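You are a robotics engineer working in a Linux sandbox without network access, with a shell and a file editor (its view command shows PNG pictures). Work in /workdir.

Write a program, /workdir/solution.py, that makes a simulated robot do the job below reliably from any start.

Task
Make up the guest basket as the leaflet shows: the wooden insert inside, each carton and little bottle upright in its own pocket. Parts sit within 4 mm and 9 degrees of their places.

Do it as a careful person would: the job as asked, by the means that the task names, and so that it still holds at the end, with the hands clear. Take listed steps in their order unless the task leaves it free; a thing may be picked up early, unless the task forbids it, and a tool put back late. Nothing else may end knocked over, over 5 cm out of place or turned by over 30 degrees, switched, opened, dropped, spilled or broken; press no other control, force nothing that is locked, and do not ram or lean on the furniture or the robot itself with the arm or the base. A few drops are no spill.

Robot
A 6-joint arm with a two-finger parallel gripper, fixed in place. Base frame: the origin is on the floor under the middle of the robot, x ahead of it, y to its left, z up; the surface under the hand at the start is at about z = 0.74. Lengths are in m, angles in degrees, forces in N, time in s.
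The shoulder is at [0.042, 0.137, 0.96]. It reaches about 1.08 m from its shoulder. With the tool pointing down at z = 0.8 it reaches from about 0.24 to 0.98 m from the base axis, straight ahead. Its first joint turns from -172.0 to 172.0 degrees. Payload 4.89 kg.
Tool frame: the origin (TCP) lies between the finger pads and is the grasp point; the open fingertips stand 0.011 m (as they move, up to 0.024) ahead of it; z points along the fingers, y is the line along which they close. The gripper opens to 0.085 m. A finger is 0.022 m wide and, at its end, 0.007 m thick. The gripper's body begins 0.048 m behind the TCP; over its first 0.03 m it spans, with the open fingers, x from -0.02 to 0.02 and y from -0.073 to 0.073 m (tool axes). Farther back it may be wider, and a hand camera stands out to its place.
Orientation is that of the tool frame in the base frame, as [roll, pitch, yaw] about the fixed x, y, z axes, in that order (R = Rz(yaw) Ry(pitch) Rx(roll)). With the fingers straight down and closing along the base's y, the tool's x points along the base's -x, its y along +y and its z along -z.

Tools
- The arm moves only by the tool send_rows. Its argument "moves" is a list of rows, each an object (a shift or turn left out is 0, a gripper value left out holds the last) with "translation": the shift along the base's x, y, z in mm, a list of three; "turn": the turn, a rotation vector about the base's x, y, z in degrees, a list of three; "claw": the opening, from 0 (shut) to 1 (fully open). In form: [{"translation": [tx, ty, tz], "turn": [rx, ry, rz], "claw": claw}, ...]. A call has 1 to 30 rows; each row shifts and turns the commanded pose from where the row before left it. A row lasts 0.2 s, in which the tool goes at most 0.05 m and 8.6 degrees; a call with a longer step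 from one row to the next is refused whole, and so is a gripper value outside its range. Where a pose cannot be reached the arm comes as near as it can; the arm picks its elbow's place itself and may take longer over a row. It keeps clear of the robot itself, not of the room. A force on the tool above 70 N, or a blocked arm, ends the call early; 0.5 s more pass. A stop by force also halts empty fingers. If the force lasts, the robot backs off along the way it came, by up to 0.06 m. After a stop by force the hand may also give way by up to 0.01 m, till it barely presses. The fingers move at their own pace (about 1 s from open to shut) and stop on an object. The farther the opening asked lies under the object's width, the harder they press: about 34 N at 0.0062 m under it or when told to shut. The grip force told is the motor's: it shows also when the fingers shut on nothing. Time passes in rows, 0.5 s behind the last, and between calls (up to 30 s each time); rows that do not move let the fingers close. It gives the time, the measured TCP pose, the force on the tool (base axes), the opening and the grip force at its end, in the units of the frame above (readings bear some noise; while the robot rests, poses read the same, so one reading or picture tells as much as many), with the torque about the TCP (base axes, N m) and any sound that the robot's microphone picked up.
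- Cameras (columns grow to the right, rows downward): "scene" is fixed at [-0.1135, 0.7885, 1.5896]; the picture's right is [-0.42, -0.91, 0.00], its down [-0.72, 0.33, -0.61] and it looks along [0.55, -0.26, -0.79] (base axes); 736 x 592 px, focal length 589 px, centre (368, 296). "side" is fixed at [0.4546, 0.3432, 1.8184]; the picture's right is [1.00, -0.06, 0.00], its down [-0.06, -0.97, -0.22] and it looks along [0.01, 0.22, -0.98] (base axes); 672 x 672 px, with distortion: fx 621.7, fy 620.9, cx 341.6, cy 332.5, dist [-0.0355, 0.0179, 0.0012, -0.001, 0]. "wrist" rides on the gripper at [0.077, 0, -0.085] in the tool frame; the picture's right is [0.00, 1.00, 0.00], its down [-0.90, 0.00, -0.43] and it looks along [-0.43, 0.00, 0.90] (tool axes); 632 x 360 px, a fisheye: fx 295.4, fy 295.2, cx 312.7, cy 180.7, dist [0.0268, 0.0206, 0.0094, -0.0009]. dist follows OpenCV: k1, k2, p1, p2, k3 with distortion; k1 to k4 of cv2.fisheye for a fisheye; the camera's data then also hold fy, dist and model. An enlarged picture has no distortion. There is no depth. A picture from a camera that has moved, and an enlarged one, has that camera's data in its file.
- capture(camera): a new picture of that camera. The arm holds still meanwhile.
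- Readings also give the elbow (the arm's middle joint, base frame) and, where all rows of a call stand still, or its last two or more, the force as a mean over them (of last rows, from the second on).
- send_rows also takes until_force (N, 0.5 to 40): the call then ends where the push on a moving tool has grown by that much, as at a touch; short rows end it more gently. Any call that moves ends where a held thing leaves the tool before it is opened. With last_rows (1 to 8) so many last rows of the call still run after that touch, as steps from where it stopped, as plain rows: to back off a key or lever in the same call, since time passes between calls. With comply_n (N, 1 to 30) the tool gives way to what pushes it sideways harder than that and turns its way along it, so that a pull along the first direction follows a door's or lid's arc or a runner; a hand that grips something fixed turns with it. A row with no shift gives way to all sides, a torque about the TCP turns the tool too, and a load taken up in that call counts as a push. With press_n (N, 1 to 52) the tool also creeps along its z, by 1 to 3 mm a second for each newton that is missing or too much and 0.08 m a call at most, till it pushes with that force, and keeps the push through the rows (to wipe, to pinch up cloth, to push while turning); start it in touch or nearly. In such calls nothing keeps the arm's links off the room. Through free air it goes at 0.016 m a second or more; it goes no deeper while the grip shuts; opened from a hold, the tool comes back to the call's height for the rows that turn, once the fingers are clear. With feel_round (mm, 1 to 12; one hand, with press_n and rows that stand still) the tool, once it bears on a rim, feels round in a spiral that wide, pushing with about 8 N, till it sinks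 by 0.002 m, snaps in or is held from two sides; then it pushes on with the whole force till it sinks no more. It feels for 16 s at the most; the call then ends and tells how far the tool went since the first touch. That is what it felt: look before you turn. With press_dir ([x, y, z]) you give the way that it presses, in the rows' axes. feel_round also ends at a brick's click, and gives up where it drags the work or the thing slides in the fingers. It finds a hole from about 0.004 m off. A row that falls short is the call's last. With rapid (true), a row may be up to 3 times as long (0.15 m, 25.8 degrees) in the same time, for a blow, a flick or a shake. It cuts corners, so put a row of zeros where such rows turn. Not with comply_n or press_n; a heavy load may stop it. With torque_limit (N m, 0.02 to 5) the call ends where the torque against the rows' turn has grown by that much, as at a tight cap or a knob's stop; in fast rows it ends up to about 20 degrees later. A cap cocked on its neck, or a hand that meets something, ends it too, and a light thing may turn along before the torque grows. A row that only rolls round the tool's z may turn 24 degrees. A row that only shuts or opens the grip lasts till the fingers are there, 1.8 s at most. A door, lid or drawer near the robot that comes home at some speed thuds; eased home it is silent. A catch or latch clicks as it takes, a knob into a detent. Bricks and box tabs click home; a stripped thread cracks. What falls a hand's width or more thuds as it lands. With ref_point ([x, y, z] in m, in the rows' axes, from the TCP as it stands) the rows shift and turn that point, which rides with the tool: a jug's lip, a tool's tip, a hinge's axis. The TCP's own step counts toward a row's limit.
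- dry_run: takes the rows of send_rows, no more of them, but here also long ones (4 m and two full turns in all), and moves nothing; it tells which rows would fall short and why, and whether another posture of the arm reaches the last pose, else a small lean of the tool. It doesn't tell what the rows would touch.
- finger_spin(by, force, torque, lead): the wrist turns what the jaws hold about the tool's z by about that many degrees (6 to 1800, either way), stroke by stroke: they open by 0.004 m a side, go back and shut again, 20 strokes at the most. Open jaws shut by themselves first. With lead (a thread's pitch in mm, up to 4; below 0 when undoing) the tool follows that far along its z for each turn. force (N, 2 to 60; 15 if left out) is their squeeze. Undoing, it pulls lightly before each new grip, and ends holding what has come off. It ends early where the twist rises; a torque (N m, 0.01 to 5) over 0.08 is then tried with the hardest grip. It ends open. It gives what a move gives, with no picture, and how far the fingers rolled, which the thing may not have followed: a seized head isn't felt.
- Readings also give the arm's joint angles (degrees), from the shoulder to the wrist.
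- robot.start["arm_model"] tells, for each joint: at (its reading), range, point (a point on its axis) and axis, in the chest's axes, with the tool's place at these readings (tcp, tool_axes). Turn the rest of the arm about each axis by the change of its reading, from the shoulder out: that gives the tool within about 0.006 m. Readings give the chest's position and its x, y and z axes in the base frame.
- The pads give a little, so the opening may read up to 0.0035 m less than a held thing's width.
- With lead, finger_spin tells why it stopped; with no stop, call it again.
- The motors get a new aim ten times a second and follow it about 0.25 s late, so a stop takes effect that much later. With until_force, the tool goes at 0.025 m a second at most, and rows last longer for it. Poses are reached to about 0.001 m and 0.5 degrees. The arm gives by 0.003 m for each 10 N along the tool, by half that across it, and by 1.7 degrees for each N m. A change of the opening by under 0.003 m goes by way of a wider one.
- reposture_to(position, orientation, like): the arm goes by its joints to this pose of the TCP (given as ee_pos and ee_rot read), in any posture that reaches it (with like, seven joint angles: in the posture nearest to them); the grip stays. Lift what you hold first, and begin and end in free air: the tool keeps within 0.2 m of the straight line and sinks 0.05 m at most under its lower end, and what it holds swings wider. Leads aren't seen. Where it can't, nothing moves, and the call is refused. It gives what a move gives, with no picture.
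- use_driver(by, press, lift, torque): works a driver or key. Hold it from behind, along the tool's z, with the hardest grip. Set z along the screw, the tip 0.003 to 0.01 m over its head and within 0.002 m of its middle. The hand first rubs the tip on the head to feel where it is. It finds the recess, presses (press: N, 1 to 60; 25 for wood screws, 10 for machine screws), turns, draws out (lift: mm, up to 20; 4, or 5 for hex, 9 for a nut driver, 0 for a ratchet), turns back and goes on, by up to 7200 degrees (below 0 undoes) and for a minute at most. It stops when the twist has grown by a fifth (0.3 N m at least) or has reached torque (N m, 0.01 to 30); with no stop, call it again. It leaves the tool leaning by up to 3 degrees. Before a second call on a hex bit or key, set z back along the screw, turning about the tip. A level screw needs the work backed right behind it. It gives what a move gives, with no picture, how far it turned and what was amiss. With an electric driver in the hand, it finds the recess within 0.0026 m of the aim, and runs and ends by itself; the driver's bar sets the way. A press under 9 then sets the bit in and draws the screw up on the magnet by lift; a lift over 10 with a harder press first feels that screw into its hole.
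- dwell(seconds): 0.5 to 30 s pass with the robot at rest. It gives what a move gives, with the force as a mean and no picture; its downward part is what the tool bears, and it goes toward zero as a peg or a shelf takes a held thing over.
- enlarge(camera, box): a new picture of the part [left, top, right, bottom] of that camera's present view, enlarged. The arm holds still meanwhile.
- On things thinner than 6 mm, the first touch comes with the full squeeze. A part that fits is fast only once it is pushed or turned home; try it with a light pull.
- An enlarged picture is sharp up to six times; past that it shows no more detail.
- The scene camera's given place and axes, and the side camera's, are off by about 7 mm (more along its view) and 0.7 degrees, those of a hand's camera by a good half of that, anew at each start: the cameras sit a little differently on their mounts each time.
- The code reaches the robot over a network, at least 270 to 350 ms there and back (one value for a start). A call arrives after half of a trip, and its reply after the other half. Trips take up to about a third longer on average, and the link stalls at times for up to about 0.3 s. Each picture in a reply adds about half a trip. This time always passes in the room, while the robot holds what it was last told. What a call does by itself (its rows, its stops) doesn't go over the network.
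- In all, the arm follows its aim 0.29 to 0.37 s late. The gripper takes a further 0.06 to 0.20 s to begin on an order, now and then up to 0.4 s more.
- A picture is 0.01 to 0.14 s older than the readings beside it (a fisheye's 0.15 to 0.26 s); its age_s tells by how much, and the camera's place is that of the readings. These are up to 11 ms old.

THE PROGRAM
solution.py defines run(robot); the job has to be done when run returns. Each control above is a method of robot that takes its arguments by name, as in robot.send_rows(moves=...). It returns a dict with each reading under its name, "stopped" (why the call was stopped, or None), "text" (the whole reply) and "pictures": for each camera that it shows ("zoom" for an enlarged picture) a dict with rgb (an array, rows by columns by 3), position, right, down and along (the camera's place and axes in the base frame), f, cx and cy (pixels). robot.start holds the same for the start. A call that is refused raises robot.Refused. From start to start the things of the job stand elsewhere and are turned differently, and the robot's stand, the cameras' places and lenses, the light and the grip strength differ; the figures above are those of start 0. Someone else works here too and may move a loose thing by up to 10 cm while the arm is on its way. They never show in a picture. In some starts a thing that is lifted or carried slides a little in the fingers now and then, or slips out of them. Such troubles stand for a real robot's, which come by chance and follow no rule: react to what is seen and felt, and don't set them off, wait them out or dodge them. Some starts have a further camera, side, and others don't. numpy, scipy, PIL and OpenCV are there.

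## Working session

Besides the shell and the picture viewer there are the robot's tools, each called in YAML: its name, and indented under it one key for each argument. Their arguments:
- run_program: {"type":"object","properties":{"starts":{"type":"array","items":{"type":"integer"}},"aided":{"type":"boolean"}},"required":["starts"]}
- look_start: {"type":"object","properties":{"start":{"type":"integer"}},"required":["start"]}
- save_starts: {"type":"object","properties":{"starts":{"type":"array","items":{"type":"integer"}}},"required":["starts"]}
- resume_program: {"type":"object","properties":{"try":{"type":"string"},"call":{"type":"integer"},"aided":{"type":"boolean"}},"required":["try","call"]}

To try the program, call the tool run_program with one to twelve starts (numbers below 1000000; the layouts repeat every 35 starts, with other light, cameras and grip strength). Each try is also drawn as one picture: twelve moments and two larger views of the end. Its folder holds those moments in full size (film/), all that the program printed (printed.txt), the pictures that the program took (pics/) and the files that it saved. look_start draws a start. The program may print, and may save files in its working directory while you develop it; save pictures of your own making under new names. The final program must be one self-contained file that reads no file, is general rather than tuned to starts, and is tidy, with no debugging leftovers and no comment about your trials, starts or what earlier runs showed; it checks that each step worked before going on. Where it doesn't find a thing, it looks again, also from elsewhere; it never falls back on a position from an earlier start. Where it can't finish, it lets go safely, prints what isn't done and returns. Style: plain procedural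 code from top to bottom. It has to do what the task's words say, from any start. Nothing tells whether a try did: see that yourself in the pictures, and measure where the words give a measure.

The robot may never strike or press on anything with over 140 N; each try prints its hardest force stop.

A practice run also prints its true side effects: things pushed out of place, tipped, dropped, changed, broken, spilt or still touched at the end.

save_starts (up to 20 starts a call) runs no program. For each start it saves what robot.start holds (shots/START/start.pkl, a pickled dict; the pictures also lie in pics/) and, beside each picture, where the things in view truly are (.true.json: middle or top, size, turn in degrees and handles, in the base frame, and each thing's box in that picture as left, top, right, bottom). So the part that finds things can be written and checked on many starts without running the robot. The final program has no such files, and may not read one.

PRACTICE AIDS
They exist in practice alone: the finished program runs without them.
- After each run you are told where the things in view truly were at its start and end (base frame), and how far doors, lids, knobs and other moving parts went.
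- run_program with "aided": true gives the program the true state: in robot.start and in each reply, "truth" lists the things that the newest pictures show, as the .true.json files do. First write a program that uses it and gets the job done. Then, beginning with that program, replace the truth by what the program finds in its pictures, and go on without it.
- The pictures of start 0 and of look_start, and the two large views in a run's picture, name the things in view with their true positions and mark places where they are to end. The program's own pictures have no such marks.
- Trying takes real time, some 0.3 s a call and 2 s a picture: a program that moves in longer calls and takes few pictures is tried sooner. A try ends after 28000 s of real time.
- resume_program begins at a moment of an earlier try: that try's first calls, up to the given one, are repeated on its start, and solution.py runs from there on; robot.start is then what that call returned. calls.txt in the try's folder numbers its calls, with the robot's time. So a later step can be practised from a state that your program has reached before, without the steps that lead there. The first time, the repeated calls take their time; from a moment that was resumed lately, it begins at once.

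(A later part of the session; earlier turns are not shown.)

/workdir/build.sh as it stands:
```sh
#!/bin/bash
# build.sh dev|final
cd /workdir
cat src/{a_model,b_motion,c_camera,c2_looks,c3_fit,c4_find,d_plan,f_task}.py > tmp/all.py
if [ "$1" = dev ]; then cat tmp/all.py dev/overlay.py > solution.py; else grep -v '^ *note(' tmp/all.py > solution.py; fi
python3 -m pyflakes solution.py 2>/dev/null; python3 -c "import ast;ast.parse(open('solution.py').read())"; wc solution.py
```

run_program:
  starts: [1000,1001,1002,1003,1004,1005,1006,1007,1008,1009,1010,1011]

```text
start 1000: the program ran to its end; ended at 465 s after 239 calls; force stops 0; side effects: none; picture: runs/025_start1000/film.png
truly, at the start (base frame, m): guest basket middle [0.306, 0.471, 0.784], turned 128.0 degrees; wooden insert middle [0.369, 0.783, 0.773], turned 114.0 degrees; guest soap carton middle [0.739, 0.545, 0.766], turned 24.0 degrees; shower cap carton middle [0.427, 0.268, 0.776], turned -124.0 degrees; dental kit carton middle [0.537, 0.318, 0.748], turned 48.0 degrees; comb carton middle [0.682, 0.448, 0.748], turned 42.0 degrees; guest shampoo miniature middle [0.195, 0.749, 0.767], turned 71.0 degrees; guest conditioner miniature middle [0.145, 0.587, 0.767], turned 58.0 degrees; guest bath gel miniature middle [0.424, 0.338, 0.767], turned 38.0 degrees; guest lotion miniature middle [0.157, 0.831, 0.767], turned 60.0 degrees
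truly, at the end (base frame, m): guest basket middle [0.307, 0.471, 0.784], turned 128.0 degrees; wooden insert middle [0.306, 0.471, 0.778], turned -59.0 degrees; guest soap carton middle [0.295, 0.513, 0.775], turned 121.0 degrees; shower cap carton middle [0.338, 0.442, 0.785], turned -59.0 degrees; dental kit carton middle [0.335, 0.515, 0.845], turned -59.0 degrees; comb carton middle [0.357, 0.478, 0.845], turned -59.0 degrees; guest shampoo miniature middle [0.262, 0.498, 0.776], turned 90.0 degrees; guest conditioner miniature middle [0.256, 0.46, 0.776], turned 61.0 degrees; guest bath gel miniature middle [0.274, 0.432, 0.776], turned 38.0 degrees; guest lotion miniature middle [0.31, 0.418, 0.776], turned -25.0 degrees
The guest basket is made up.

start 1001: the program ran to its end; ended at 510 s after 256 calls; force stops 0; side effects: none; picture: runs/025_start1001/film.png
truly, at the start (base frame, m): guest basket middle [0.529, 0.662, 0.784], turned 26.0 degrees; wooden insert middle [0.411, 0.904, 0.773], turned -52.0 degrees; guest soap carton middle [0.736, 0.587, 0.766], turned -157.0 degrees; shower cap carton middle [0.974, 0.529, 0.776], turned 13.0 degrees; dental kit carton middle [0.606, 0.35, 0.748], turned 31.0 degrees; comb carton middle [0.771, 0.449, 0.748], turned 83.0 degrees; guest shampoo miniature middle [0.294, 0.599, 0.767], turned -101.0 degrees; guest conditioner miniature middle [0.246, 0.926, 0.767], turned -83.0 degrees; guest bath gel miniature middle [0.264, 0.682, 0.767], turned 141.0 degrees; guest lotion miniature middle [0.203, 0.779, 0.767], turned -36.0 degrees
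truly, at the end (base frame, m): guest basket middle [0.529, 0.662, 0.784], turned 26.0 degrees; wooden insert middle [0.528, 0.662, 0.778], turned 25.0 degrees; guest soap carton middle [0.487, 0.655, 0.775], turned 25.0 degrees; shower cap carton middle [0.561, 0.69, 0.785], turned 26.0 degrees; dental kit carton middle [0.488, 0.695, 0.845], turned 26.0 degrees; comb carton middle [0.526, 0.713, 0.845], turned 26.0 degrees; guest shampoo miniature middle [0.496, 0.619, 0.776], turned -106.0 degrees; guest conditioner miniature middle [0.534, 0.612, 0.776], turned -136.0 degrees; guest bath gel miniature middle [0.564, 0.625, 0.776], turned 125.0 degrees; guest lotion miniature middle [0.581, 0.66, 0.776], turned -60.0 degrees
The guest basket is made up.

start 1002: the program ran to its end; ended at 468 s after 232 calls; force stops 0; side effects: none; picture: runs/025_start1002/film.png
truly, at the start (base frame, m): guest basket middle [0.698, 0.098, 0.784], turned -92.0 degrees; wooden insert middle [0.705, 0.321, 0.773], turned -89.0 degrees; guest soap carton middle [0.909, -0.122, 0.766], turned -26.0 degrees; shower cap carton middle [0.798, -0.162, 0.776], turned 43.0 degrees; dental kit carton middle [0.472, -0.147, 0.748], turned -34.0 degrees; comb carton middle [0.627, -0.171, 0.748], turned 32.0 degrees; guest shampoo miniature middle [0.466, 0.419, 0.767], turned 8.0 degrees; guest conditioner miniature middle [0.577, 0.469, 0.767], turned 92.0 degrees; guest bath gel miniature middle [0.468, 0.493, 0.767], turned -134.0 degrees; guest lotion miniature middle [0.521, 0.137, 0.767], turned 108.0 degrees
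truly, at the end (base frame, m): guest basket middle [0.698, 0.098, 0.784], turned -92.0 degrees; wooden insert middle [0.697, 0.099, 0.778], turned -92.0 degrees; guest soap carton middle [0.71, 0.139, 0.775], turned -93.0 degrees; shower cap carton middle [0.708, 0.058, 0.785], turned -92.0 degrees; dental kit carton middle [0.746, 0.12, 0.845], turned -93.0 degrees; comb carton middle [0.745, 0.077, 0.845], turned -92.0 degrees; guest shampoo miniature middle [0.675, 0.148, 0.776], turned 24.0 degrees; guest conditioner miniature middle [0.65, 0.118, 0.776], turned 97.0 degrees; guest bath gel miniature middle [0.649, 0.085, 0.776], turned 110.0 degrees; guest lotion miniature middle [0.672, 0.053, 0.776], turned 46.0 degrees; leaflet middle [0.95, 0.192, 0.873], turned -90.0 degrees
The guest basket is made up.

start 1003: the program ran to its end; ended at 542 s after 285 calls; force stops 0; side effects: none; picture: runs/025_start1003/film.png
truly, at the start (base frame, m): guest basket middle [0.515, 0.566, 0.784], turned -50.0 degrees; wooden insert middle [0.371, 0.781, 0.773], turned 146.0 degrees; guest soap carton middle [0.661, 0.643, 0.766], turned -27.0 degrees; shower cap carton middle [0.749, 0.551, 0.776], turned 173.0 degrees; dental kit carton middle [0.532, 0.238, 0.748], turned 46.0 degrees; comb carton middle [0.67, 0.338, 0.748], turned 30.0 degrees; guest shampoo miniature middle [0.183, 0.792, 0.767], turned -164.0 degrees; guest conditioner miniature middle [0.325, 0.537, 0.767], turned 172.0 degrees; guest bath gel miniature middle [0.116, 0.762, 0.767], turned -44.0 degrees; guest lotion miniature middle [0.122, 0.536, 0.767], turned 88.0 degrees
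truly, at the end (base frame, m): guest basket middle [0.515, 0.566, 0.784], turned -50.0 degrees; wooden insert middle [0.517, 0.565, 0.778], turned -50.0 degrees; guest soap carton middle [0.499, 0.604, 0.775], turned -50.0 degrees; shower cap carton middle [0.553, 0.541, 0.785], turned 130.0 degrees; dental kit carton middle [0.539, 0.613, 0.845], turned -50.0 degrees; comb carton middle [0.566, 0.58, 0.845], turned -50.0 degrees; guest shampoo miniature middle [0.468, 0.585, 0.776], turned -150.0 degrees; guest conditioner miniature middle [0.471, 0.546, 0.776], turned 179.0 degrees; guest bath gel miniature middle [0.49, 0.521, 0.776], turned -9.0 degrees; guest lotion miniature middle [0.528, 0.513, 0.776], turned -8.0 degrees; leaflet middle [0.77, 0.771, 0.873], turned -46.0 degrees
The guest basket is made up.

start 1004: the program ran to its end; ended at 477 s after 243 calls; force stops 0; side effects: none; picture: runs/025_start1004/film.png
truly, at the start (base frame, m): guest basket middle [0.608, 0.537, 0.784], turned -45.0 degrees; wooden insert middle [0.444, 0.868, 0.773], turned -148.0 degrees; guest soap carton middle [0.717, 0.67, 0.766], turned -175.0 degrees; shower cap carton middle [0.804, 0.45, 0.776], turned 79.0 degrees; dental kit carton middle [0.618, 0.267, 0.748], turned 46.0 degrees; comb carton middle [0.73, 0.316, 0.748], turned 17.0 degrees; guest shampoo miniature middle [0.481, 0.724, 0.767], turned 157.0 degrees; guest conditioner miniature middle [0.429, 0.44, 0.767], turned -167.0 degrees; guest bath gel miniature middle [0.237, 0.695, 0.767], turned 37.0 degrees; guest lotion miniature middle [0.257, 0.758, 0.767], turned 11.0 degrees
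truly, at the end (base frame, m): guest basket middle [0.608, 0.537, 0.784], turned -45.0 degrees; wooden insert middle [0.609, 0.537, 0.778], turned -45.0 degrees; guest soap carton middle [0.588, 0.575, 0.775], turned -45.0 degrees; shower cap carton middle [0.646, 0.516, 0.785], turned -45.0 degrees; dental kit carton middle [0.627, 0.588, 0.845], turned -45.0 degrees; comb carton middle [0.656, 0.557, 0.845], turned -44.0 degrees; guest shampoo miniature middle [0.558, 0.553, 0.776], turned 90.0 degrees; guest conditioner miniature middle [0.564, 0.515, 0.776], turned -129.0 degrees; guest bath gel miniature middle [0.587, 0.492, 0.776], turned -62.0 degrees; guest lotion miniature middle [0.626, 0.487, 0.776], turned -60.0 degrees
The guest basket is made up.

start 1005: the program ran to its end; ended at 611 s after 314 calls; force stops 0; side effects: none; picture: runs/025_start1005/film.png
truly, at the start (base frame, m): guest basket middle [0.476, 0.608, 0.784], turned -47.0 degrees; wooden insert middle [0.307, 0.796, 0.773], turned 115.0 degrees; guest soap carton middle [0.472, 0.299, 0.766], turned -59.0 degrees; shower cap carton middle [0.412, 0.441, 0.776], turned -94.0 degrees; dental kit carton middle [0.58, 0.339, 0.748], turned 40.0 degrees; comb carton middle [0.641, 0.401, 0.748], turned 52.0 degrees; guest shampoo miniature middle [0.359, 0.486, 0.767], turned 135.0 degrees; guest conditioner miniature middle [0.332, 0.424, 0.767], turned -133.0 degrees; guest bath gel miniature middle [0.112, 0.686, 0.767], turned -100.0 degrees; guest lotion miniature middle [0.113, 0.825, 0.767], turned -36.0 degrees
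truly, at the end (base frame, m): guest basket middle [0.476, 0.608, 0.784], turned -47.0 degrees; wooden insert middle [0.475, 0.608, 0.778], turned -47.0 degrees; guest soap carton middle [0.456, 0.645, 0.775], turned -47.0 degrees; shower cap carton middle [0.512, 0.586, 0.785], turned 133.0 degrees; dental kit carton middle [0.494, 0.657, 0.845], turned -47.0 degrees; comb carton middle [0.523, 0.626, 0.845], turned -47.0 degrees; guest shampoo miniature middle [0.425, 0.626, 0.776], turned -167.0 degrees; guest conditioner miniature middle [0.431, 0.587, 0.776], turned -114.0 degrees; guest bath gel miniature middle [0.452, 0.564, 0.776], turned -55.0 degrees; guest lotion miniature middle [0.491, 0.557, 0.776], turned -170.0 degrees; leaflet middle [0.563, 0.889, 0.873], turned -47.0 degrees
The guest basket is made up.

start 1006: the program ran to its end; ended at 489 s after 252 calls; force stops 0; side effects: none; picture: runs/025_start1006/film.png
truly, at the start (base frame, m): guest basket middle [0.4, 0.378, 0.784], turned -134.0 degrees; wooden insert middle [0.424, 0.787, 0.773], turned -59.0 degrees; guest soap carton middle [0.464, 0.611, 0.766], turned 72.0 degrees; shower cap carton middle [0.607, 0.553, 0.776], turned 49.0 degrees; dental kit carton middle [0.66, 0.286, 0.748], turned 48.0 degrees; comb carton middle [0.737, 0.365, 0.748], turned 19.0 degrees; guest shampoo miniature middle [0.172, 0.542, 0.767], turned 8.0 degrees; guest conditioner miniature middle [0.302, 0.648, 0.767], turned 71.0 degrees; guest bath gel miniature middle [0.536, 0.464, 0.767], turned 169.0 degrees; guest lotion miniature middle [0.172, 0.635, 0.767], turned 179.0 degrees
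truly, at the end (base frame, m): guest basket middle [0.401, 0.378, 0.784], turned -134.0 degrees; wooden insert middle [0.4, 0.379, 0.778], turned -134.0 degrees; guest soap carton middle [0.436, 0.4, 0.775], turned 46.0 degrees; shower cap carton middle [0.379, 0.341, 0.785], turned 46.0 degrees; dental kit carton middle [0.45, 0.362, 0.845], turned 46.0 degrees; comb carton middle [0.42, 0.331, 0.845], turned -134.0 degrees; guest shampoo miniature middle [0.415, 0.43, 0.776], turned 5.0 degrees; guest conditioner miniature middle [0.376, 0.424, 0.776], turned 45.0 degrees; guest bath gel miniature middle [0.355, 0.401, 0.776], turned 175.0 degrees; guest lotion miniature middle [0.35, 0.362, 0.776], turned 153.0 degrees
The guest basket is made up.

start 1007: the program ran to its end; ended at 521 s after 274 calls; force stops 0; side effects: none; picture: runs/025_start1007/film.png
truly, at the start (base frame, m): guest basket middle [0.436, 0.63, 0.784], turned 39.0 degrees; wooden insert middle [0.33, 0.932, 0.773], turned -147.0 degrees; guest soap carton middle [0.364, 0.353, 0.766], turned -95.0 degrees; shower cap carton middle [0.748, 0.362, 0.776], turned 84.0 degrees; dental kit carton middle [0.571, 0.368, 0.748], turned 36.0 degrees; comb carton middle [0.612, 0.459, 0.748], turned 60.0 degrees; guest shampoo miniature middle [0.248, 0.472, 0.767], turned -151.0 degrees; guest conditioner miniature middle [0.302, 0.717, 0.767], turned -165.0 degrees; guest bath gel miniature middle [0.175, 0.909, 0.767], turned -115.0 degrees; guest lotion miniature middle [0.247, 0.657, 0.767], turned 54.0 degrees
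truly, at the end (base frame, m): guest basket middle [0.435, 0.63, 0.784], turned 39.0 degrees; wooden insert middle [0.436, 0.63, 0.778], turned -142.0 degrees; guest soap carton middle [0.474, 0.646, 0.775], turned -142.0 degrees; shower cap carton middle [0.41, 0.596, 0.785], turned 38.0 degrees; dental kit carton middle [0.482, 0.606, 0.845], turned -142.0 degrees; comb carton middle [0.449, 0.58, 0.845], turned 38.0 degrees; guest shampoo miniature middle [0.458, 0.678, 0.776], turned -148.0 degrees; guest conditioner miniature middle [0.419, 0.677, 0.776], turned 158.0 degrees; guest bath gel miniature middle [0.394, 0.658, 0.776], turned -146.0 degrees; guest lotion miniature middle [0.384, 0.619, 0.776], turned 53.0 degrees
The guest basket is made up.

start 1008: the program ran to its end; ended at 603 s after 298 calls; force stops 0; side effects: none; picture: runs/025_start1008/film.png
truly, at the start (base frame, m): guest basket middle [0.754, -0.069, 0.784], turned 91.0 degrees; wooden insert middle [0.646, 0.205, 0.773], turned -89.0 degrees; guest soap carton middle [0.845, -0.385, 0.766], turned -49.0 degrees; shower cap carton middle [0.902, -0.312, 0.776], turned 76.0 degrees; dental kit carton middle [0.528, -0.3, 0.748], turned -11.0 degrees; comb carton middle [0.741, -0.324, 0.748], turned -4.0 degrees; guest shampoo miniature middle [0.857, 0.271, 0.767], turned -40.0 degrees; guest conditioner miniature middle [0.637, 0.326, 0.767], turned 31.0 degrees; guest bath gel miniature middle [0.53, -0.119, 0.767], turned -176.0 degrees; guest lotion miniature middle [0.497, -0.018, 0.767], turned 19.0 degrees
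truly, at the end (base frame, m): guest basket middle [0.754, -0.069, 0.784], turned 91.0 degrees; wooden insert middle [0.754, -0.067, 0.778], turned -90.0 degrees; guest soap carton middle [0.765, -0.027, 0.775], turned -90.0 degrees; shower cap carton middle [0.766, -0.109, 0.785], turned 90.0 degrees; dental kit carton middle [0.802, -0.044, 0.845], turned -90.0 degrees; comb carton middle [0.802, -0.087, 0.845], turned -90.0 degrees; guest shampoo miniature middle [0.729, -0.02, 0.776], turned -118.0 degrees; guest conditioner miniature middle [0.705, -0.051, 0.776], turned 29.0 degrees; guest bath gel miniature middle [0.706, -0.084, 0.776], turned 141.0 degrees; guest lotion miniature middle [0.73, -0.114, 0.776], turned -23.0 degrees; leaflet middle [1.025, 0.011, 0.873], turned -87.0 degrees
The guest basket is made up.

start 1009: the program ran to its end; ended at 584 s after 285 calls; force stops 0; side effects: none; picture: runs/025_start1009/film.png
truly, at the start (base frame, m): guest basket middle [0.502, 0.573, 0.784], turned -45.0 degrees; wooden insert middle [0.393, 0.798, 0.773], turned -36.0 degrees; guest soap carton middle [0.723, 0.487, 0.766], turned -80.0 degrees; shower cap carton middle [0.617, 0.69, 0.776], turned 38.0 degrees; dental kit carton middle [0.584, 0.308, 0.748], turned 48.0 degrees; comb carton middle [0.669, 0.352, 0.748], turned 35.0 degrees; guest shampoo miniature middle [0.336, 0.525, 0.767], turned 115.0 degrees; guest conditioner miniature middle [0.291, 0.625, 0.767], turned -116.0 degrees; guest bath gel miniature middle [0.129, 0.798, 0.767], turned -13.0 degrees; guest lotion miniature middle [0.274, 0.532, 0.767], turned -36.0 degrees
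truly, at the end (base frame, m): guest basket middle [0.502, 0.573, 0.784], turned -45.0 degrees; wooden insert middle [0.503, 0.573, 0.778], turned -45.0 degrees; guest soap carton middle [0.482, 0.612, 0.775], turned -45.0 degrees; shower cap carton middle [0.54, 0.552, 0.785], turned -45.0 degrees; dental kit carton middle [0.521, 0.624, 0.845], turned -46.0 degrees; comb carton middle [0.55, 0.592, 0.845], turned -45.0 degrees; guest shampoo miniature middle [0.452, 0.591, 0.776], turned 150.0 degrees; guest conditioner miniature middle [0.458, 0.551, 0.776], turned -112.0 degrees; guest bath gel miniature middle [0.48, 0.529, 0.776], turned -123.0 degrees; guest lotion miniature middle [0.518, 0.523, 0.776], turned -98.0 degrees; leaflet middle [0.74, 0.782, 0.873], turned -44.0 degrees
The guest basket is made up.

start 1010: the program ran to its end; ended at 462 s after 233 calls; force stops 0; side effects: none; picture: runs/025_start1010/film.png
truly, at the start (base frame, m): guest basket middle [0.542, 0.545, 0.784], turned -44.0 degrees; wooden insert middle [0.386, 0.717, 0.773], turned -43.0 degrees; guest soap carton middle [0.427, 0.274, 0.766], turned -47.0 degrees; shower cap carton middle [0.79, 0.511, 0.776], turned 151.0 degrees; dental kit carton middle [0.694, 0.261, 0.748], turned 41.0 degrees; comb carton middle [0.76, 0.359, 0.748], turned 74.0 degrees; guest shampoo miniature middle [0.421, 0.904, 0.767], turned 137.0 degrees; guest conditioner miniature middle [0.217, 0.632, 0.767], turned 25.0 degrees; guest bath gel miniature middle [0.473, 0.405, 0.767], turned 140.0 degrees; guest lotion miniature middle [0.304, 0.451, 0.767], turned 178.0 degrees
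truly, at the end (base frame, m): guest basket middle [0.542, 0.546, 0.784], turned -44.0 degrees; wooden insert middle [0.541, 0.546, 0.778], turned -44.0 degrees; guest soap carton middle [0.52, 0.583, 0.775], turned -44.0 degrees; shower cap carton middle [0.579, 0.526, 0.785], turned 136.0 degrees; dental kit carton middle [0.558, 0.597, 0.845], turned -44.0 degrees; comb carton middle [0.589, 0.566, 0.845], turned -44.0 degrees; guest shampoo miniature middle [0.491, 0.561, 0.776], turned 139.0 degrees; guest conditioner miniature middle [0.497, 0.522, 0.776], turned 21.0 degrees; guest bath gel miniature middle [0.519, 0.5, 0.776], turned 88.0 degrees; guest lotion miniature middle [0.559, 0.496, 0.776], turned 119.0 degrees; leaflet middle [0.688, 0.802, 0.873], turned -36.0 degrees
The guest basket is made up.

start 1011: the program ran to its end; ended at 518 s after 256 calls; force stops 0; side effects: none; picture: runs/025_start1011/film.png
truly, at the start (base frame, m): guest basket middle [0.679, 0.325, 0.784], turned -45.0 degrees; wooden insert middle [0.556, 0.516, 0.773], turned -44.0 degrees; guest soap carton middle [0.874, 0.214, 0.766], turned -48.0 degrees; shower cap carton middle [0.757, 0.444, 0.776], turned 129.0 degrees; dental kit carton middle [0.786, 0.05, 0.748], turned 56.0 degrees; comb carton middle [0.839, 0.131, 0.748], turned 55.0 degrees; guest shampoo miniature middle [0.498, 0.686, 0.767], turned -56.0 degrees; guest conditioner miniature middle [0.426, 0.391, 0.767], turned 92.0 degrees; guest bath gel miniature middle [0.617, 0.158, 0.767], turned -88.0 degrees; guest lotion miniature middle [0.442, 0.626, 0.767], turned -26.0 degrees
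truly, at the end (base frame, m): guest basket middle [0.678, 0.325, 0.784], turned -45.0 degrees; wooden insert middle [0.679, 0.324, 0.778], turned -45.0 degrees; guest soap carton middle [0.659, 0.362, 0.775], turned -45.0 degrees; shower cap carton middle [0.716, 0.304, 0.785], turned 135.0 degrees; dental kit carton middle [0.697, 0.373, 0.845], turned -45.0 degrees; comb carton middle [0.726, 0.344, 0.845], turned -45.0 degrees; guest shampoo miniature middle [0.628, 0.34, 0.776], turned -110.0 degrees; guest conditioner miniature middle [0.634, 0.301, 0.776], turned 136.0 degrees; guest bath gel miniature middle [0.657, 0.279, 0.776], turned -128.0 degrees; guest lotion miniature middle [0.695, 0.275, 0.776], turned -85.0 degrees; leaflet middle [0.88, 0.563, 0.873], turned -44.0 degrees
The guest basket is made up.
```

View /workdir/runs/025_start1000/film.png

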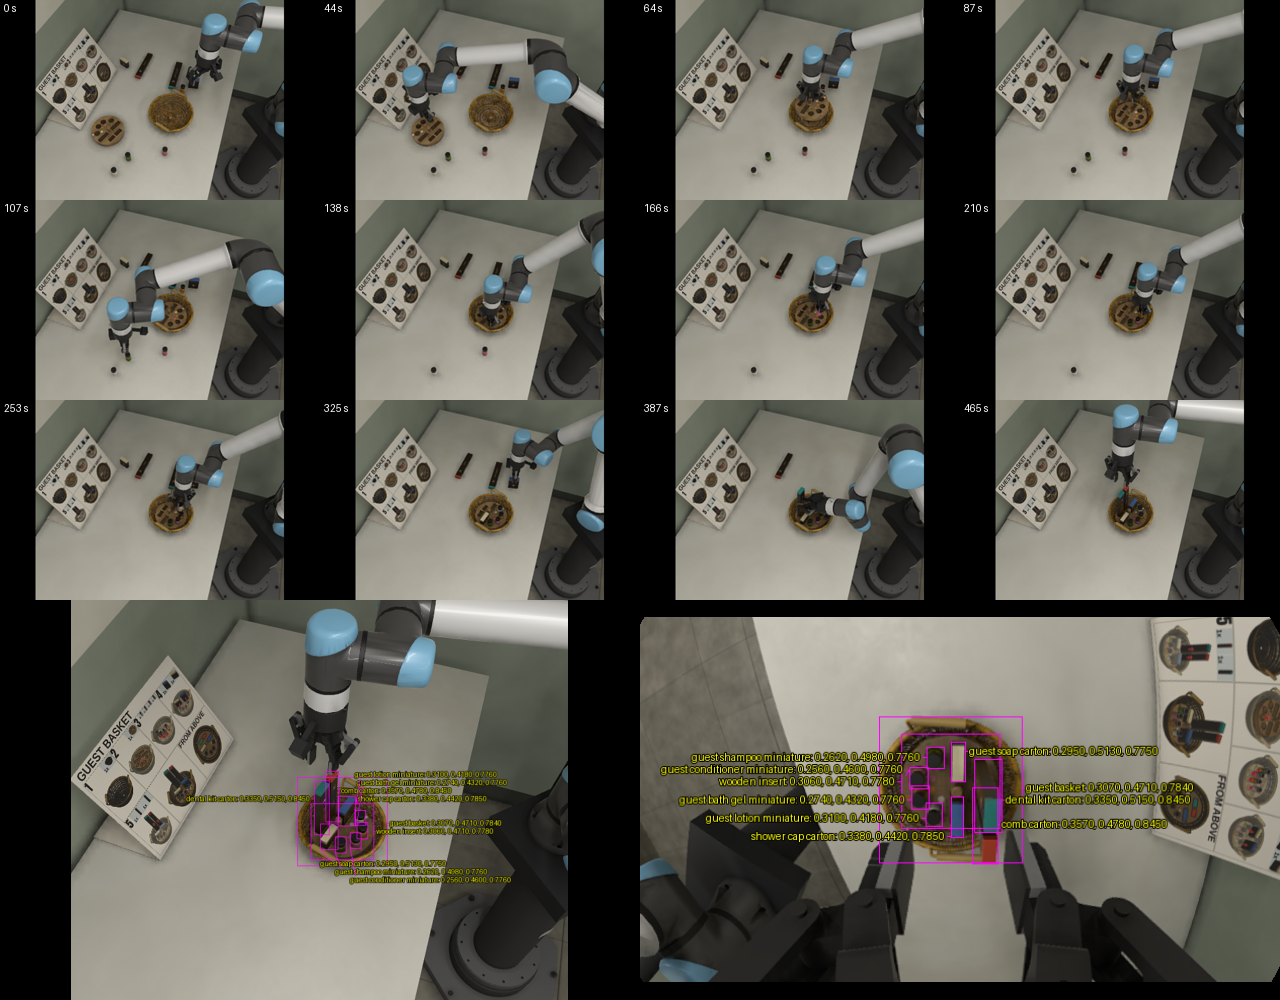

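```bash
cd /workdir && ls runs/025_start1000 runs/025_start1000/pics | head -60; head -70 runs/025_start1000/calls.txt | cut -c1-220; cat dev/overlay.py
```

```text
runs/025_start1000:
calls.txt
film
film.png
pics
printed.txt
solution.py

runs/025_start1000/pics:
000_scene.json
000_scene.png
000_side.json
000_side.png
000_wrist.json
000_wrist.png
001_zoom.json
001_zoom.png
003_zoom.json
003_zoom.png
006_zoom.json
006_zoom.png
008_zoom.json
008_zoom.png
011_zoom.json
011_zoom.png
013_zoom.json
013_zoom.png
016_zoom.json
016_zoom.png
019_zoom.json
019_zoom.png
020_zoom.json
020_zoom.png
023_zoom.json
023_zoom.png
024_zoom.json
024_zoom.png
031_zoom.json
031_zoom.png
032_zoom.json
032_zoom.png
037_zoom.json
037_zoom.png
038_zoom.json
038_zoom.png
048_zoom.json
048_zoom.png
049_zoom.json
049_zoom.png
051_zoom.json
051_zoom.png
054_zoom.json
054_zoom.png
056_zoom.json
056_zoom.png
057_zoom.json
057_zoom.png
060_zoom.json
060_zoom.png
061_zoom.json
1 0.2 s enlarge
2 4.3 s send_rows
3 4.6 s enlarge
4 7.9 s send_rows
5 8.3 s enlarge
6 12.3 s send_rows
7 12.7 s enlarge
8 16.4 s send_rows
9 16.8 s enlarge
10 20.0 s send_rows
11 20.3 s enlarge
12 23.3 s send_rows
13 23.7 s enlarge
14 43.8 s send_rows
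15 44.2 s enlarge
16 44.8 s enlarge
17 49.2 s send_rows
18 49.7 s enlarge
19 50.2 s enlarge
20 53.4 s send_rows
21 55.2 s send_rows
22 57.2 s send_rows
23 64.1 s send_rows
24 64.4 s enlarge
25 65.0 s enlarge
26 67.7 s dwell
27 69.3 s send_rows
28 71.9 s send_rows
29 72.2 s enlarge
30 72.7 s enlarge
31 75.4 s dwell
32 76.9 s send_rows
33 81.3 s send_rows
34 82.9 s send_rows
35 84.8 s send_rows
36 87.0 s send_rows
37 87.4 s enlarge
38 88.0 s enlarge
39 90.9 s send_rows
40 91.2 s enlarge
41 95.5 s send_rows
42 95.9 s enlarge
43 100.2 s send_rows
44 100.6 s enlarge
45 101.1 s enlarge
46 106.1 s send_rows
47 106.4 s enlarge
48 107.0 s enlarge
49 111.3 s send_rows
50 111.6 s enlarge
51 112.3 s enlarge
52 115.3 s send_rows
53 116.9 s send_rows
54 118.9 s send_rows
55 122.9 s send_rows
56 123.3 s enlarge
57 123.8 s enlarge
58 126.1 s send_rows
59 130.1 s send_rows
60 130.4 s enlarge
61 130.9 s enlarge
62 133.3 s send_rows
63 136.8 s send_rows
64 138.4 s send_rows
65 140.4 s send_rows
66 142.4 s send_rows
67 142.7 s enlarge
68 143.2 s enlarge
69 146.2 s send_rows
70 146.5 s enlarge


import pickle, time, inspect as _inspect, os
np.set_printoptions(precision=1, suppress=True, linewidth=220)
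NAMES={'guest basket':'basket','wooden insert':'insert','guest soap carton':'soap','shower cap carton':'shower cap','dental kit carton':'dental kit','comb carton':'comb','guest shampoo miniature':'shampoo','guest conditioner miniature':'conditioner','guest bath gel miniature':'bath gel','guest lotion miniature':'lotion','leaflet':'leaflet'}
LOG={'n':0,'clock':0,'truth':{},'t0':time.process_time(),'force':0,'calls':0}
def say(*a): print('[%5.1f %3d %3.0f]'%(LOG['clock'],LOG['calls'],time.process_time()-LOG['t0']),*[round(float(x),2) if isinstance(x,float) else x for x in a],file=open('log.txt','a'))
def _err(n,p):
    t=LOG['truth'].get(n)
    if t is None or p is None or n=='leaflet': return ''
    c=moved(p,(0,0,33)) if n=='insert' else moved(p,(0,0,44)) if n=='basket' else middle(n,p)
    d=c-np.array(t['centre'])*1000; e=lean(p)-t['tilt']
    return 'err %s tilt %.1f/%d%s'%(d,lean(p),t['tilt'],' <<<<<' if size(d)>2.5 or abs(e)>3 else '')
def note(k,*a):
    if k in('observe','grip','snug'):
        n,o,b=a; extra=''
        if k in('grip','snug'): x=inverse(state['tool']@state['grips'][-1])@b['pose']; extra='change %.1fmm %.1fdeg'%(size(middle(n,x)-middle(n,np.eye(4))),size(turn_between(np.eye(4),x)))
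        elif n in world and 'pose' in b: extra='change %.1fmm %.1fdeg'%mismatch(n,world[n],b['pose'])
        say('  ',k,n,'r %.2f'%b['rating'],'sh %.2f'%b.get('share',0),'(%.2f)'%o[0]['rating'] if k=='grip' else '',extra,_err(n,b.get('pose')),'<'+_inspect.stack()[2].function,'#%d'%(LOG['n']-1))
    elif k=='plan':
        p=a[0]; say('plan',*((p['name'],'home' if p['homeward'] else 'STOP %s'%p['goal'][:3,3],'cost %.1f tilt %.0f'%(p['cost'],lean(p['tool'],DOWN)),'w',p['width'],p['opening'],'at',p['grasp'][:3,3],'back',p['back']) if p else ('NONE',)))
    else: say(k,*a)
def _truth(reply):
    for t in reply.get('truth') or []:
        n=NAMES[t['name']]; c=np.array(t['centre'])*1000; LOG['truth'][n]=t
        if n==state.get('held'):
            rel=moved(inverse(state['tool']),c); old=LOG.get('rel')
            if old is not None and old[0]==n and size(rel-old[1])>2.2: say('!! SLID',n,rel-old[1])
            LOG['rel']=(n,rel); LOG.pop(n,None)
        else:
            if n in LOG and size(c-LOG[n])>2.5: say('!! MOVED',n,c-LOG[n],'tilt',t['tilt'],'hand at',state['tool'][:3,3]-LOG[n])
            LOG[n]=c
    if not state.get('held'): LOG.pop('rel',None)
_read=read
def read(reply):
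    LOG['clock']=reply['clock']; LOG['calls']+=reply is not state['robot'].start; h=state['held']; s=_read(reply)
    if s and 'as was asked' not in s: say('STOP',s,reply['force'])
    if h and not state['held']: say('!! DROPPED',h,state['tool'][:3,3])
    _truth(reply)
    if 'heard:' in reply['text']: say('HEARD',reply['text'].split('heard:')[1][:40].split('\n')[0])
    LOG['last']=reply
    if LOG['calls']>750: raise RuntimeError('dev cap')
    return s
def enlarged(source,box):
    reply=state["robot"].enlarge(camera=source, box=[int(value) for value in box]); LOG['calls']+=1; _truth(reply)
    return make_view(source, reply["pictures"]["zoom"])
_make_view=make_view
def make_view(source,p):
    d={k:p[k] for k in p if k!='rgb'}; d.update(source=source,tool=state['tool'],opening=state['opening'],held=state['held'],grip=state.get('grip'),world=dict(world),truth=dict(LOG['truth']),clock=LOG['clock'],mounts=dict(state['mounts']),casts={k:list(v) for k,v in state['casts'].items()},ground=state.get('ground'),width=state.get('width'),tag=[f.function for f in _inspect.stack()[2:6]])
    pickle.dump(d,open('v%03d.pkl'%LOG['n'],'wb')); cv2.imwrite('v%03d.png'%LOG['n'],p['rgb'][:,:,::-1]); LOG['n']+=1
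    return _make_view(source,p)
_travel=travel
def travel(*a):
    ok=_travel(*a)
    if not ok: say('!! TRAVEL failed in',_inspect.stack()[1].function,a[0][:3,3])
    return ok
_plan_next=plan_next
def plan_next(*a):
    p=_plan_next(*a)
    if not p: say('plan NONE')
    return p
_gauge=gauge
def gauge():
    m=dict(state['mounts']); _gauge(); say('gauge',*[(inverse(m[k])@state['mounts'][k])[:3,3] for k in m],mismatch('insert',world['insert'],home('insert')))
_show_held=show_held
def show_held():
    say('!! SHOW',state['held']); _show_held(); say('  shown at',state['tool'][:3,3])
FORCE=False
_measure_held=measure_held
def measure_held(base,missed,doubtful):
    r=_measure_held(base,missed,doubtful)
    return r and not (FORCE and base)
_take=take
def take(plan):
    note('plan',plan)
    ok=_take(plan); say('take',plan['name'],ok,'opening',state['opening']); return ok
_run=run
def run(robot):
    try: _run(robot)
    except Exception:
        import traceback; say(traceback.format_exc()); raise
    say('END',{n:np.round(mismatch(n,world[n],home(n)),1).tolist() for n in sum(STEPS,[]) if {n,'basket','insert'}<=set(world)})
```

```bash
cd /workdir && python3 - <<'E'
import cv2,numpy as np,glob
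fs=sorted(glob.glob('runs/025_start1000/pics/*_zoom.png'))
sel=fs[1:7]+fs[11:21]
ims=[cv2.putText(cv2.resize(cv2.imread(f),(400,400)),f[-12:-9],(5,20),0,0.7,(0,0,255),2) for f in sel]
cv2.imwrite('tmp/a.jpg',np.vstack([np.hstack(ims[i:i+4]) for i in range(0,16,4)]))
E
./build.sh dev
```

```text
 1828 11190 88243 solution.py
```

View /workdir/tmp/a.jpg

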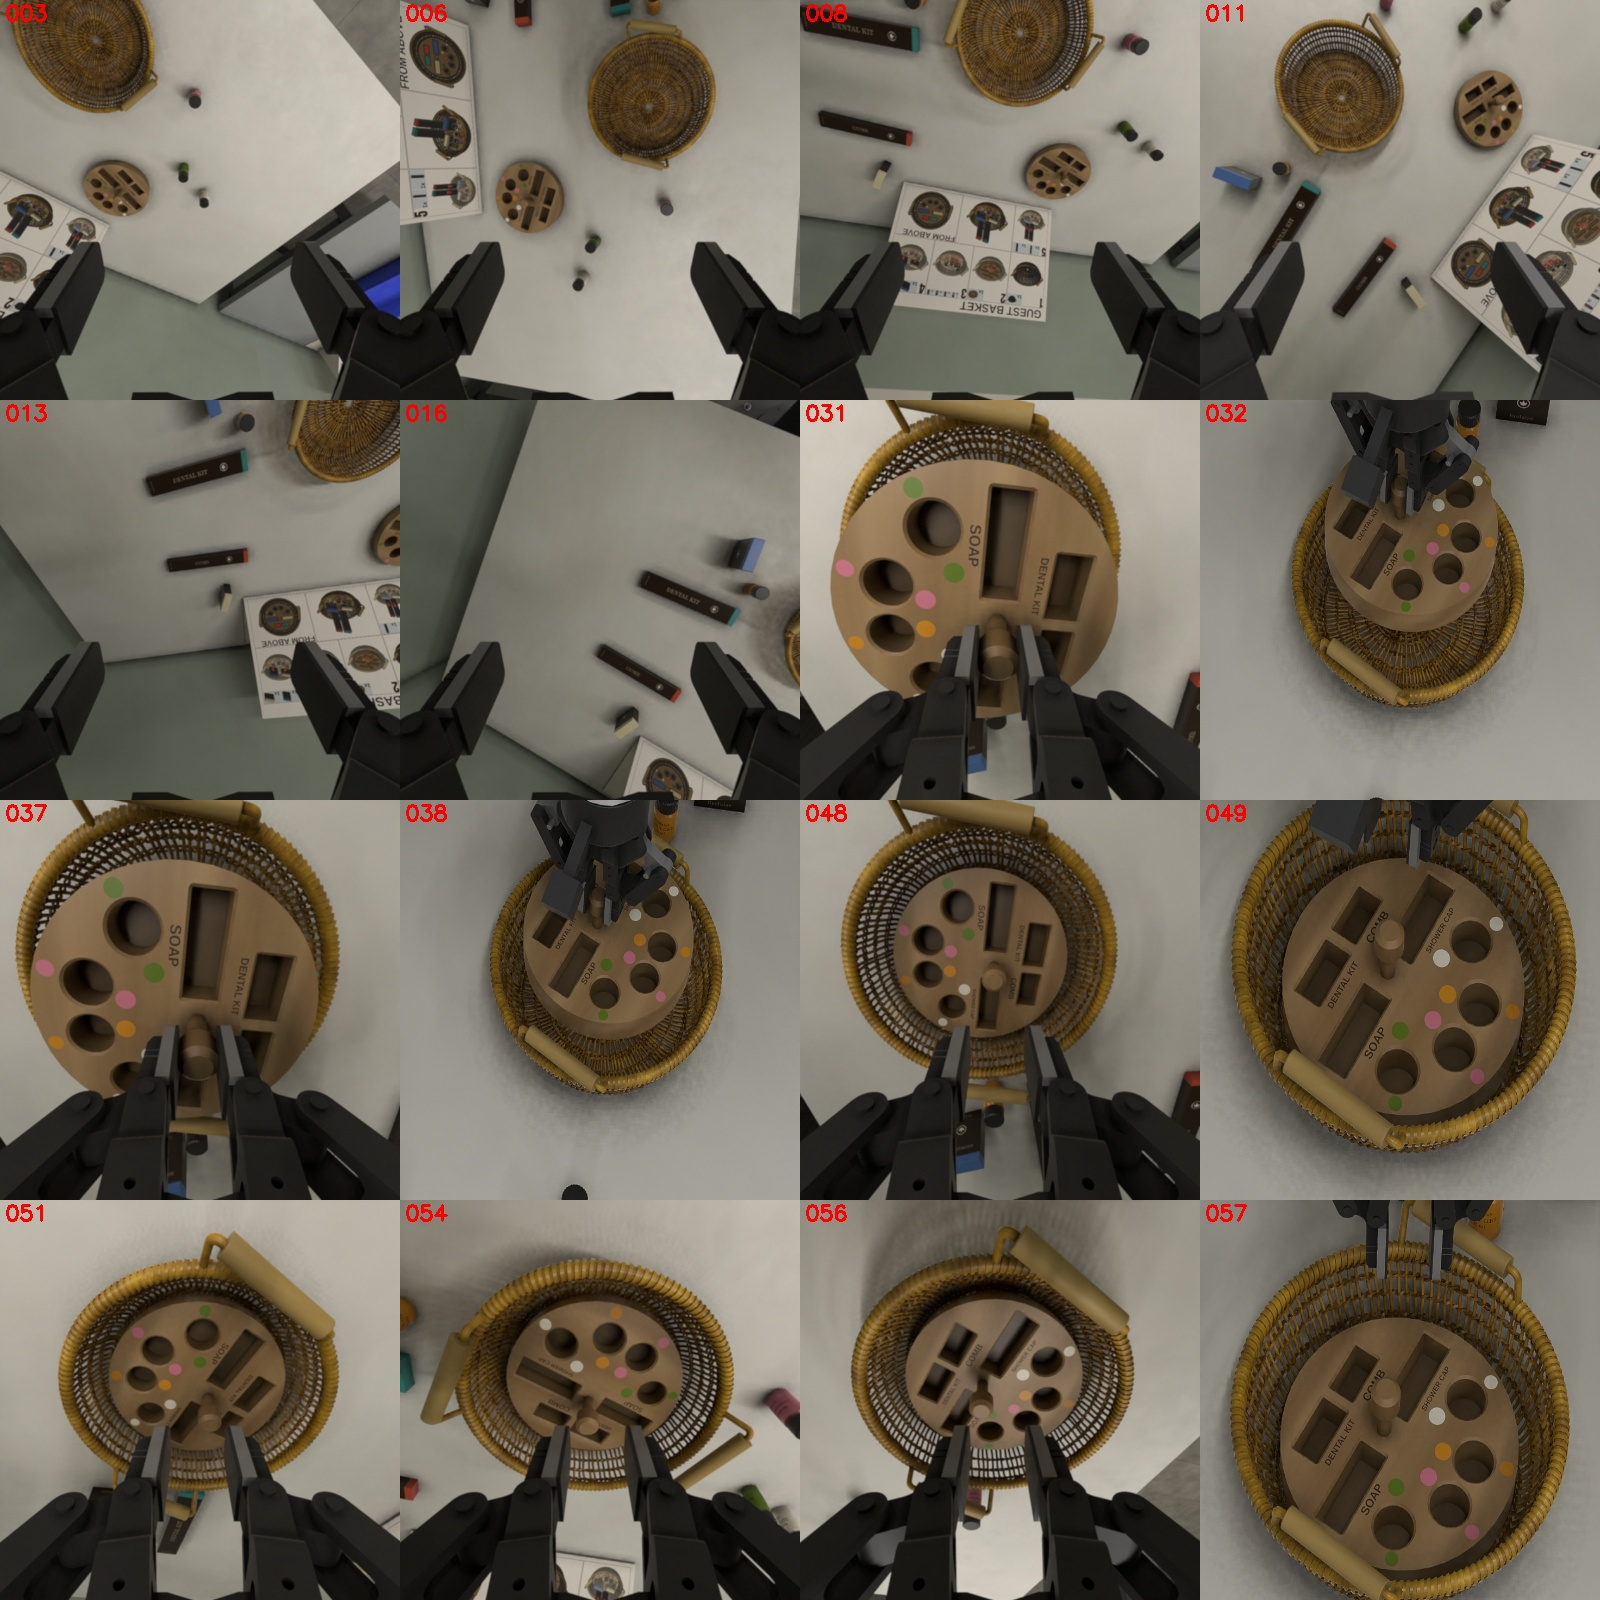

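run_program:
  starts: [1000]
  aided: true

```text
start 1000: the program ran to its end; ended at 456 s after 234 calls; force stops 0; side effects: none; picture: runs/026_start1000/film.png
truly, at the start (base frame, m): guest basket middle [0.306, 0.471, 0.784], turned 128.0 degrees; wooden insert middle [0.369, 0.783, 0.773], turned 114.0 degrees; guest soap carton middle [0.739, 0.545, 0.766], turned 24.0 degrees; shower cap carton middle [0.427, 0.268, 0.776], turned -124.0 degrees; dental kit carton middle [0.537, 0.318, 0.748], turned 48.0 degrees; comb carton middle [0.682, 0.448, 0.748], turned 42.0 degrees; guest shampoo miniature middle [0.195, 0.749, 0.767], turned 71.0 degrees; guest conditioner miniature middle [0.145, 0.587, 0.767], turned 58.0 degrees; guest bath gel miniature middle [0.424, 0.338, 0.767], turned 38.0 degrees; guest lotion miniature middle [0.157, 0.831, 0.767], turned 60.0 degrees
truly, at the end (base frame, m): guest basket middle [0.306, 0.471, 0.784], turned 128.0 degrees; wooden insert middle [0.307, 0.471, 0.778], turned -52.0 degrees; guest soap carton middle [0.291, 0.51, 0.775], turned 128.0 degrees; shower cap carton middle [0.341, 0.446, 0.785], turned -52.0 degrees; dental kit carton middle [0.33, 0.518, 0.845], turned -52.0 degrees; comb carton middle [0.356, 0.484, 0.845], turned -52.0 degrees; guest shampoo miniature middle [0.259, 0.493, 0.776], turned 77.0 degrees; guest conditioner miniature middle [0.259, 0.454, 0.776], turned 53.0 degrees; guest bath gel miniature middle [0.279, 0.428, 0.776], turned 56.0 degrees; guest lotion miniature middle [0.316, 0.419, 0.776], turned -34.0 degrees
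The guest basket is made up.
```

```bash
cd /workdir && head -40 runs/026_start1000/log.txt | cut -c1-190; cat runs/025_start1000/pics/031_zoom.json | head -60; cat tmp/h.py | head -60; grep -h "insert" runs/02[0-4]*/log.txt | grep -E "SLID|DROP" | head -40
```

```text
[ 23.5  13   2]    observe leaflet r 0.65 sh 0.86    <take_stock #6
[ 23.5  13   3]    observe basket r 0.55 sh 1.00   err [-0.5 -5.   0. ] tilt 0.0/0 <<<<< <take_stock #6
[ 23.5  13   5]    observe insert r 0.84 sh 1.00   err [0.4 1.5 0. ] tilt 0.0/0 <take_stock #6
[ 23.5  13   5]    observe leaflet r 0.73 sh 0.86  change 5.2mm 0.2deg  <take_stock #6
[ 23.5  13   5]    observe basket r 0.87 sh 1.00  change 0.1mm 0.0deg err [ 0.3 -0.1  0. ] tilt 0.0/0 <take_stock #6
[ 23.5  13   5]    observe insert r 0.84 sh 1.00  change 0.0mm 0.0deg err [0.4 1.3 0. ] tilt 0.0/0 <take_stock #6
[ 23.5  13   6]    observe comb r 0.92 sh 1.00   err [-0.3 -0.5 -0.1] tilt 90.0/90 <take_stock #6
[ 23.5  13   7]    observe dental kit r 0.91 sh 1.00   err [-0.5  0.2  0.4] tilt 90.0/90 <take_stock #6
[ 23.5  13   8]    observe shower cap r 0.76 sh 1.00   err [-0.   0.3 -0.1] tilt 0.0/0 <take_stock #6
[ 23.5  13   9]    observe soap r 0.82 sh 1.00   err [ 0.   0.5 -0.1] tilt 0.0/0 <take_stock #6
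[ 23.5  13   9]    observe shampoo r 0.83 sh 1.00   err [0.3 0.1 0.5] tilt 0.0/0 <take_stock #6
[ 23.5  13  10]    observe conditioner r 0.80 sh 1.00   err [ 0.4 -0.2  0.5] tilt 0.0/0 <take_stock #6
[ 23.5  13  11]    observe bath gel r 0.66 sh 1.00   err [-0.5 -0.2  0.5] tilt 0.0/0 <take_stock #6
[ 23.5  13  11]    observe lotion r 0.75 sh 1.00   err [0.4 0.5 0.5] tilt 0.0/0 <take_stock #6
[ 23.5  13  12]    observe basket r 0.86 sh 1.00  change 0.1mm 0.0deg err [ 0.3 -0.1  0. ] tilt 0.0/0 <take_stock #6
[ 23.5  13  12]    observe insert r 0.84 sh 1.00  change 0.1mm 0.0deg err [0.4 1.2 0. ] tilt 0.0/0 <take_stock #6
[ 23.5  13  12]    observe comb r 0.92 sh 1.00  change 0.1mm 0.0deg err [-0.3 -0.5 -0.1] tilt 90.0/90 <take_stock #6
[ 23.5  13  12]    observe dental kit r 0.91 sh 1.00  change 0.0mm 0.0deg err [-0.6  0.3  0.4] tilt 90.0/90 <take_stock #6
[ 23.5  13  12]    observe shower cap r 0.76 sh 1.00  change 0.1mm 0.0deg err [-0.1  0.2 -0.1] tilt 0.0/0 <take_stock #6
[ 23.5  13  12]    observe soap r 0.83 sh 1.00  change 0.1mm 0.1deg err [-0.1  0.4 -0.1] tilt 0.0/0 <take_stock #6
[ 23.5  13  12]    observe shampoo r 0.83 sh 1.00  change 0.0mm 0.0deg err [ 0.4 -0.   0.5] tilt 0.0/0 <take_stock #6
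[ 23.5  13  12]    observe conditioner r 0.80 sh 1.00  change 0.1mm 0.0deg err [ 0.4 -0.2  0.5] tilt 0.0/0 <take_stock #6
[ 23.5  13  12]    observe bath gel r 0.66 sh 1.00  change 0.0mm 0.0deg err [-0.6 -0.2  0.5] tilt 0.0/0 <take_stock #6
[ 23.5  13  12]    observe lotion r 0.76 sh 1.00  change 0.0mm 0.0deg err [0.5 0.3 0.5] tilt 0.0/0 <take_stock #6
[ 23.5  13  13] next insert True 0
[ 23.5  13  14] plan insert home cost 1.7 tilt 0 w 19.0 32.0 at [ 0.  12.  70.4] back [ 0.  0. 30.]
[ 41.7  16  14]    observe insert r 0.88 sh 0.97  change 1.0mm 0.2deg err [0.5 0.2 0. ] tilt 0.0/0 <take #8
[ 47.1  19  15]    observe insert r 0.88 sh 0.91  change 0.2mm 0.0deg err [0.7 0.2 0. ] tilt 0.0/0 <take #10
[ 55.0  22  15] take insert True opening 18.7
[ 55.0  22  15] lower insert 25.18 318.03 0
[ 61.9  25  16]    grip insert r 0.93 sh 0.86 (0.93) change 0.3mm 0.3deg err [-0.8 -0.3  0.7] tilt 0.1/0 <measure_held #12
[ 61.9  25  16]    observe basket r 0.81 sh 0.67  change 0.9mm 0.3deg err [ 0. -1.  0.] tilt 0.0/0 <measure_held #12
[ 61.9  25  16] lower insert 96.66 0.71 0
[ 67.7  29  17]    grip insert r 0.92 sh 0.86 (0.92) change 0.3mm 0.3deg err [-0.8  0.2  0.5] tilt 0.1/0 <measure_held #14
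[ 67.7  29  17]    observe basket r 0.80 sh 0.71  change 0.4mm 0.2deg err [-0.  -0.6  0. ] tilt 0.0/0 <measure_held #14
[ 67.7  29  17] lower insert 68.53 0.23 0
[ 75.5  31  17] down [ 0.5 -0.2  0.3] True
[ 81.1  36  17]    observe insert r 0.89 sh 0.97  change 0.3mm 0.1deg err [-0.7  0.3  0. ] tilt 0.0/0 <let_go #16
[ 94.1  43  18]    observe insert r 0.81 sh 0.92  change 0.6mm 0.0deg err [-0.1  0.2  0. ] tilt 0.0/0 <gauge #20
[ 94.1  43  19]    observe basket r 0.81 sh 0.84  change 0.7mm 0.2deg err [-0.5 -0.2  0. ] tilt 0.0/0 <gauge #20
{"position": [0.2721, 0.5395, 0.9969], "right": [0.797, 0.604, -0.0035], "down": [0.5463, -0.7185, 0.4303], "along": [0.2574, -0.3448, -0.9027], "f": 402.1, "cx": 308.5, "cy": 317.5, "age_s": 0.235}import pickle,numpy as np,collections
R=pickle.load(open('tmp/h_a.pkl','rb'))+pickle.load(open('tmp/h_b.pkl','rb'))
print(len(R))
def ev(k,w,pen=1.0):
    S=collections.defaultdict(list)
    for run,i,c,mode,slip,O in R:
        O=np.array(O); r=((1-w)*O[:,k]+w*O[:,4])*np.minimum(1,.6+O[:,5])-pen*O[:,6]
        b=O[r.argmax()]; S[c,mode,slip].append(b[7])
    return S
keys=None
for k in range(4):
  for w,pen in [(.2,.8),(.2,1.5),(.2,2.2),(.4,1.5)]:
    S=ev(k,w,pen)
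    if not keys: keys=sorted(S); print(' '*12,*['%s%s%d(%3d)'%(a[:3],b[0],c,len(S[a,b,c])) for a,b,c in keys])
    print('%d %.1f %.1f   '%(k,w,pen),*['%10d'%(np.array(S[q])>2).sum() for q in keys],'| tot',[int(sum((np.array(S[q])>2).sum() for q in keys if q[2]==s)) for s in (0,1)])
[ 55.1  22  16] !! DROPPED insert [300.6 703.6 839.8]
[ 53.0  22  16] !! DROPPED insert [564.8 525.  841. ]
[ 56.7  23  15] !! SLID insert [-2.4 -0.1  0.1]
[ 56.4  22  15] !! DROPPED insert [291.2 796.  840.5]
[ 58.8  23  14] !! DROPPED insert [386.1 692.6 915.2]
[ 56.8  23  14] !! DROPPED insert [502.6 801.9 938.5]
[ 54.9  23  14] !! DROPPED insert [467.8 835.2 915.9]
```

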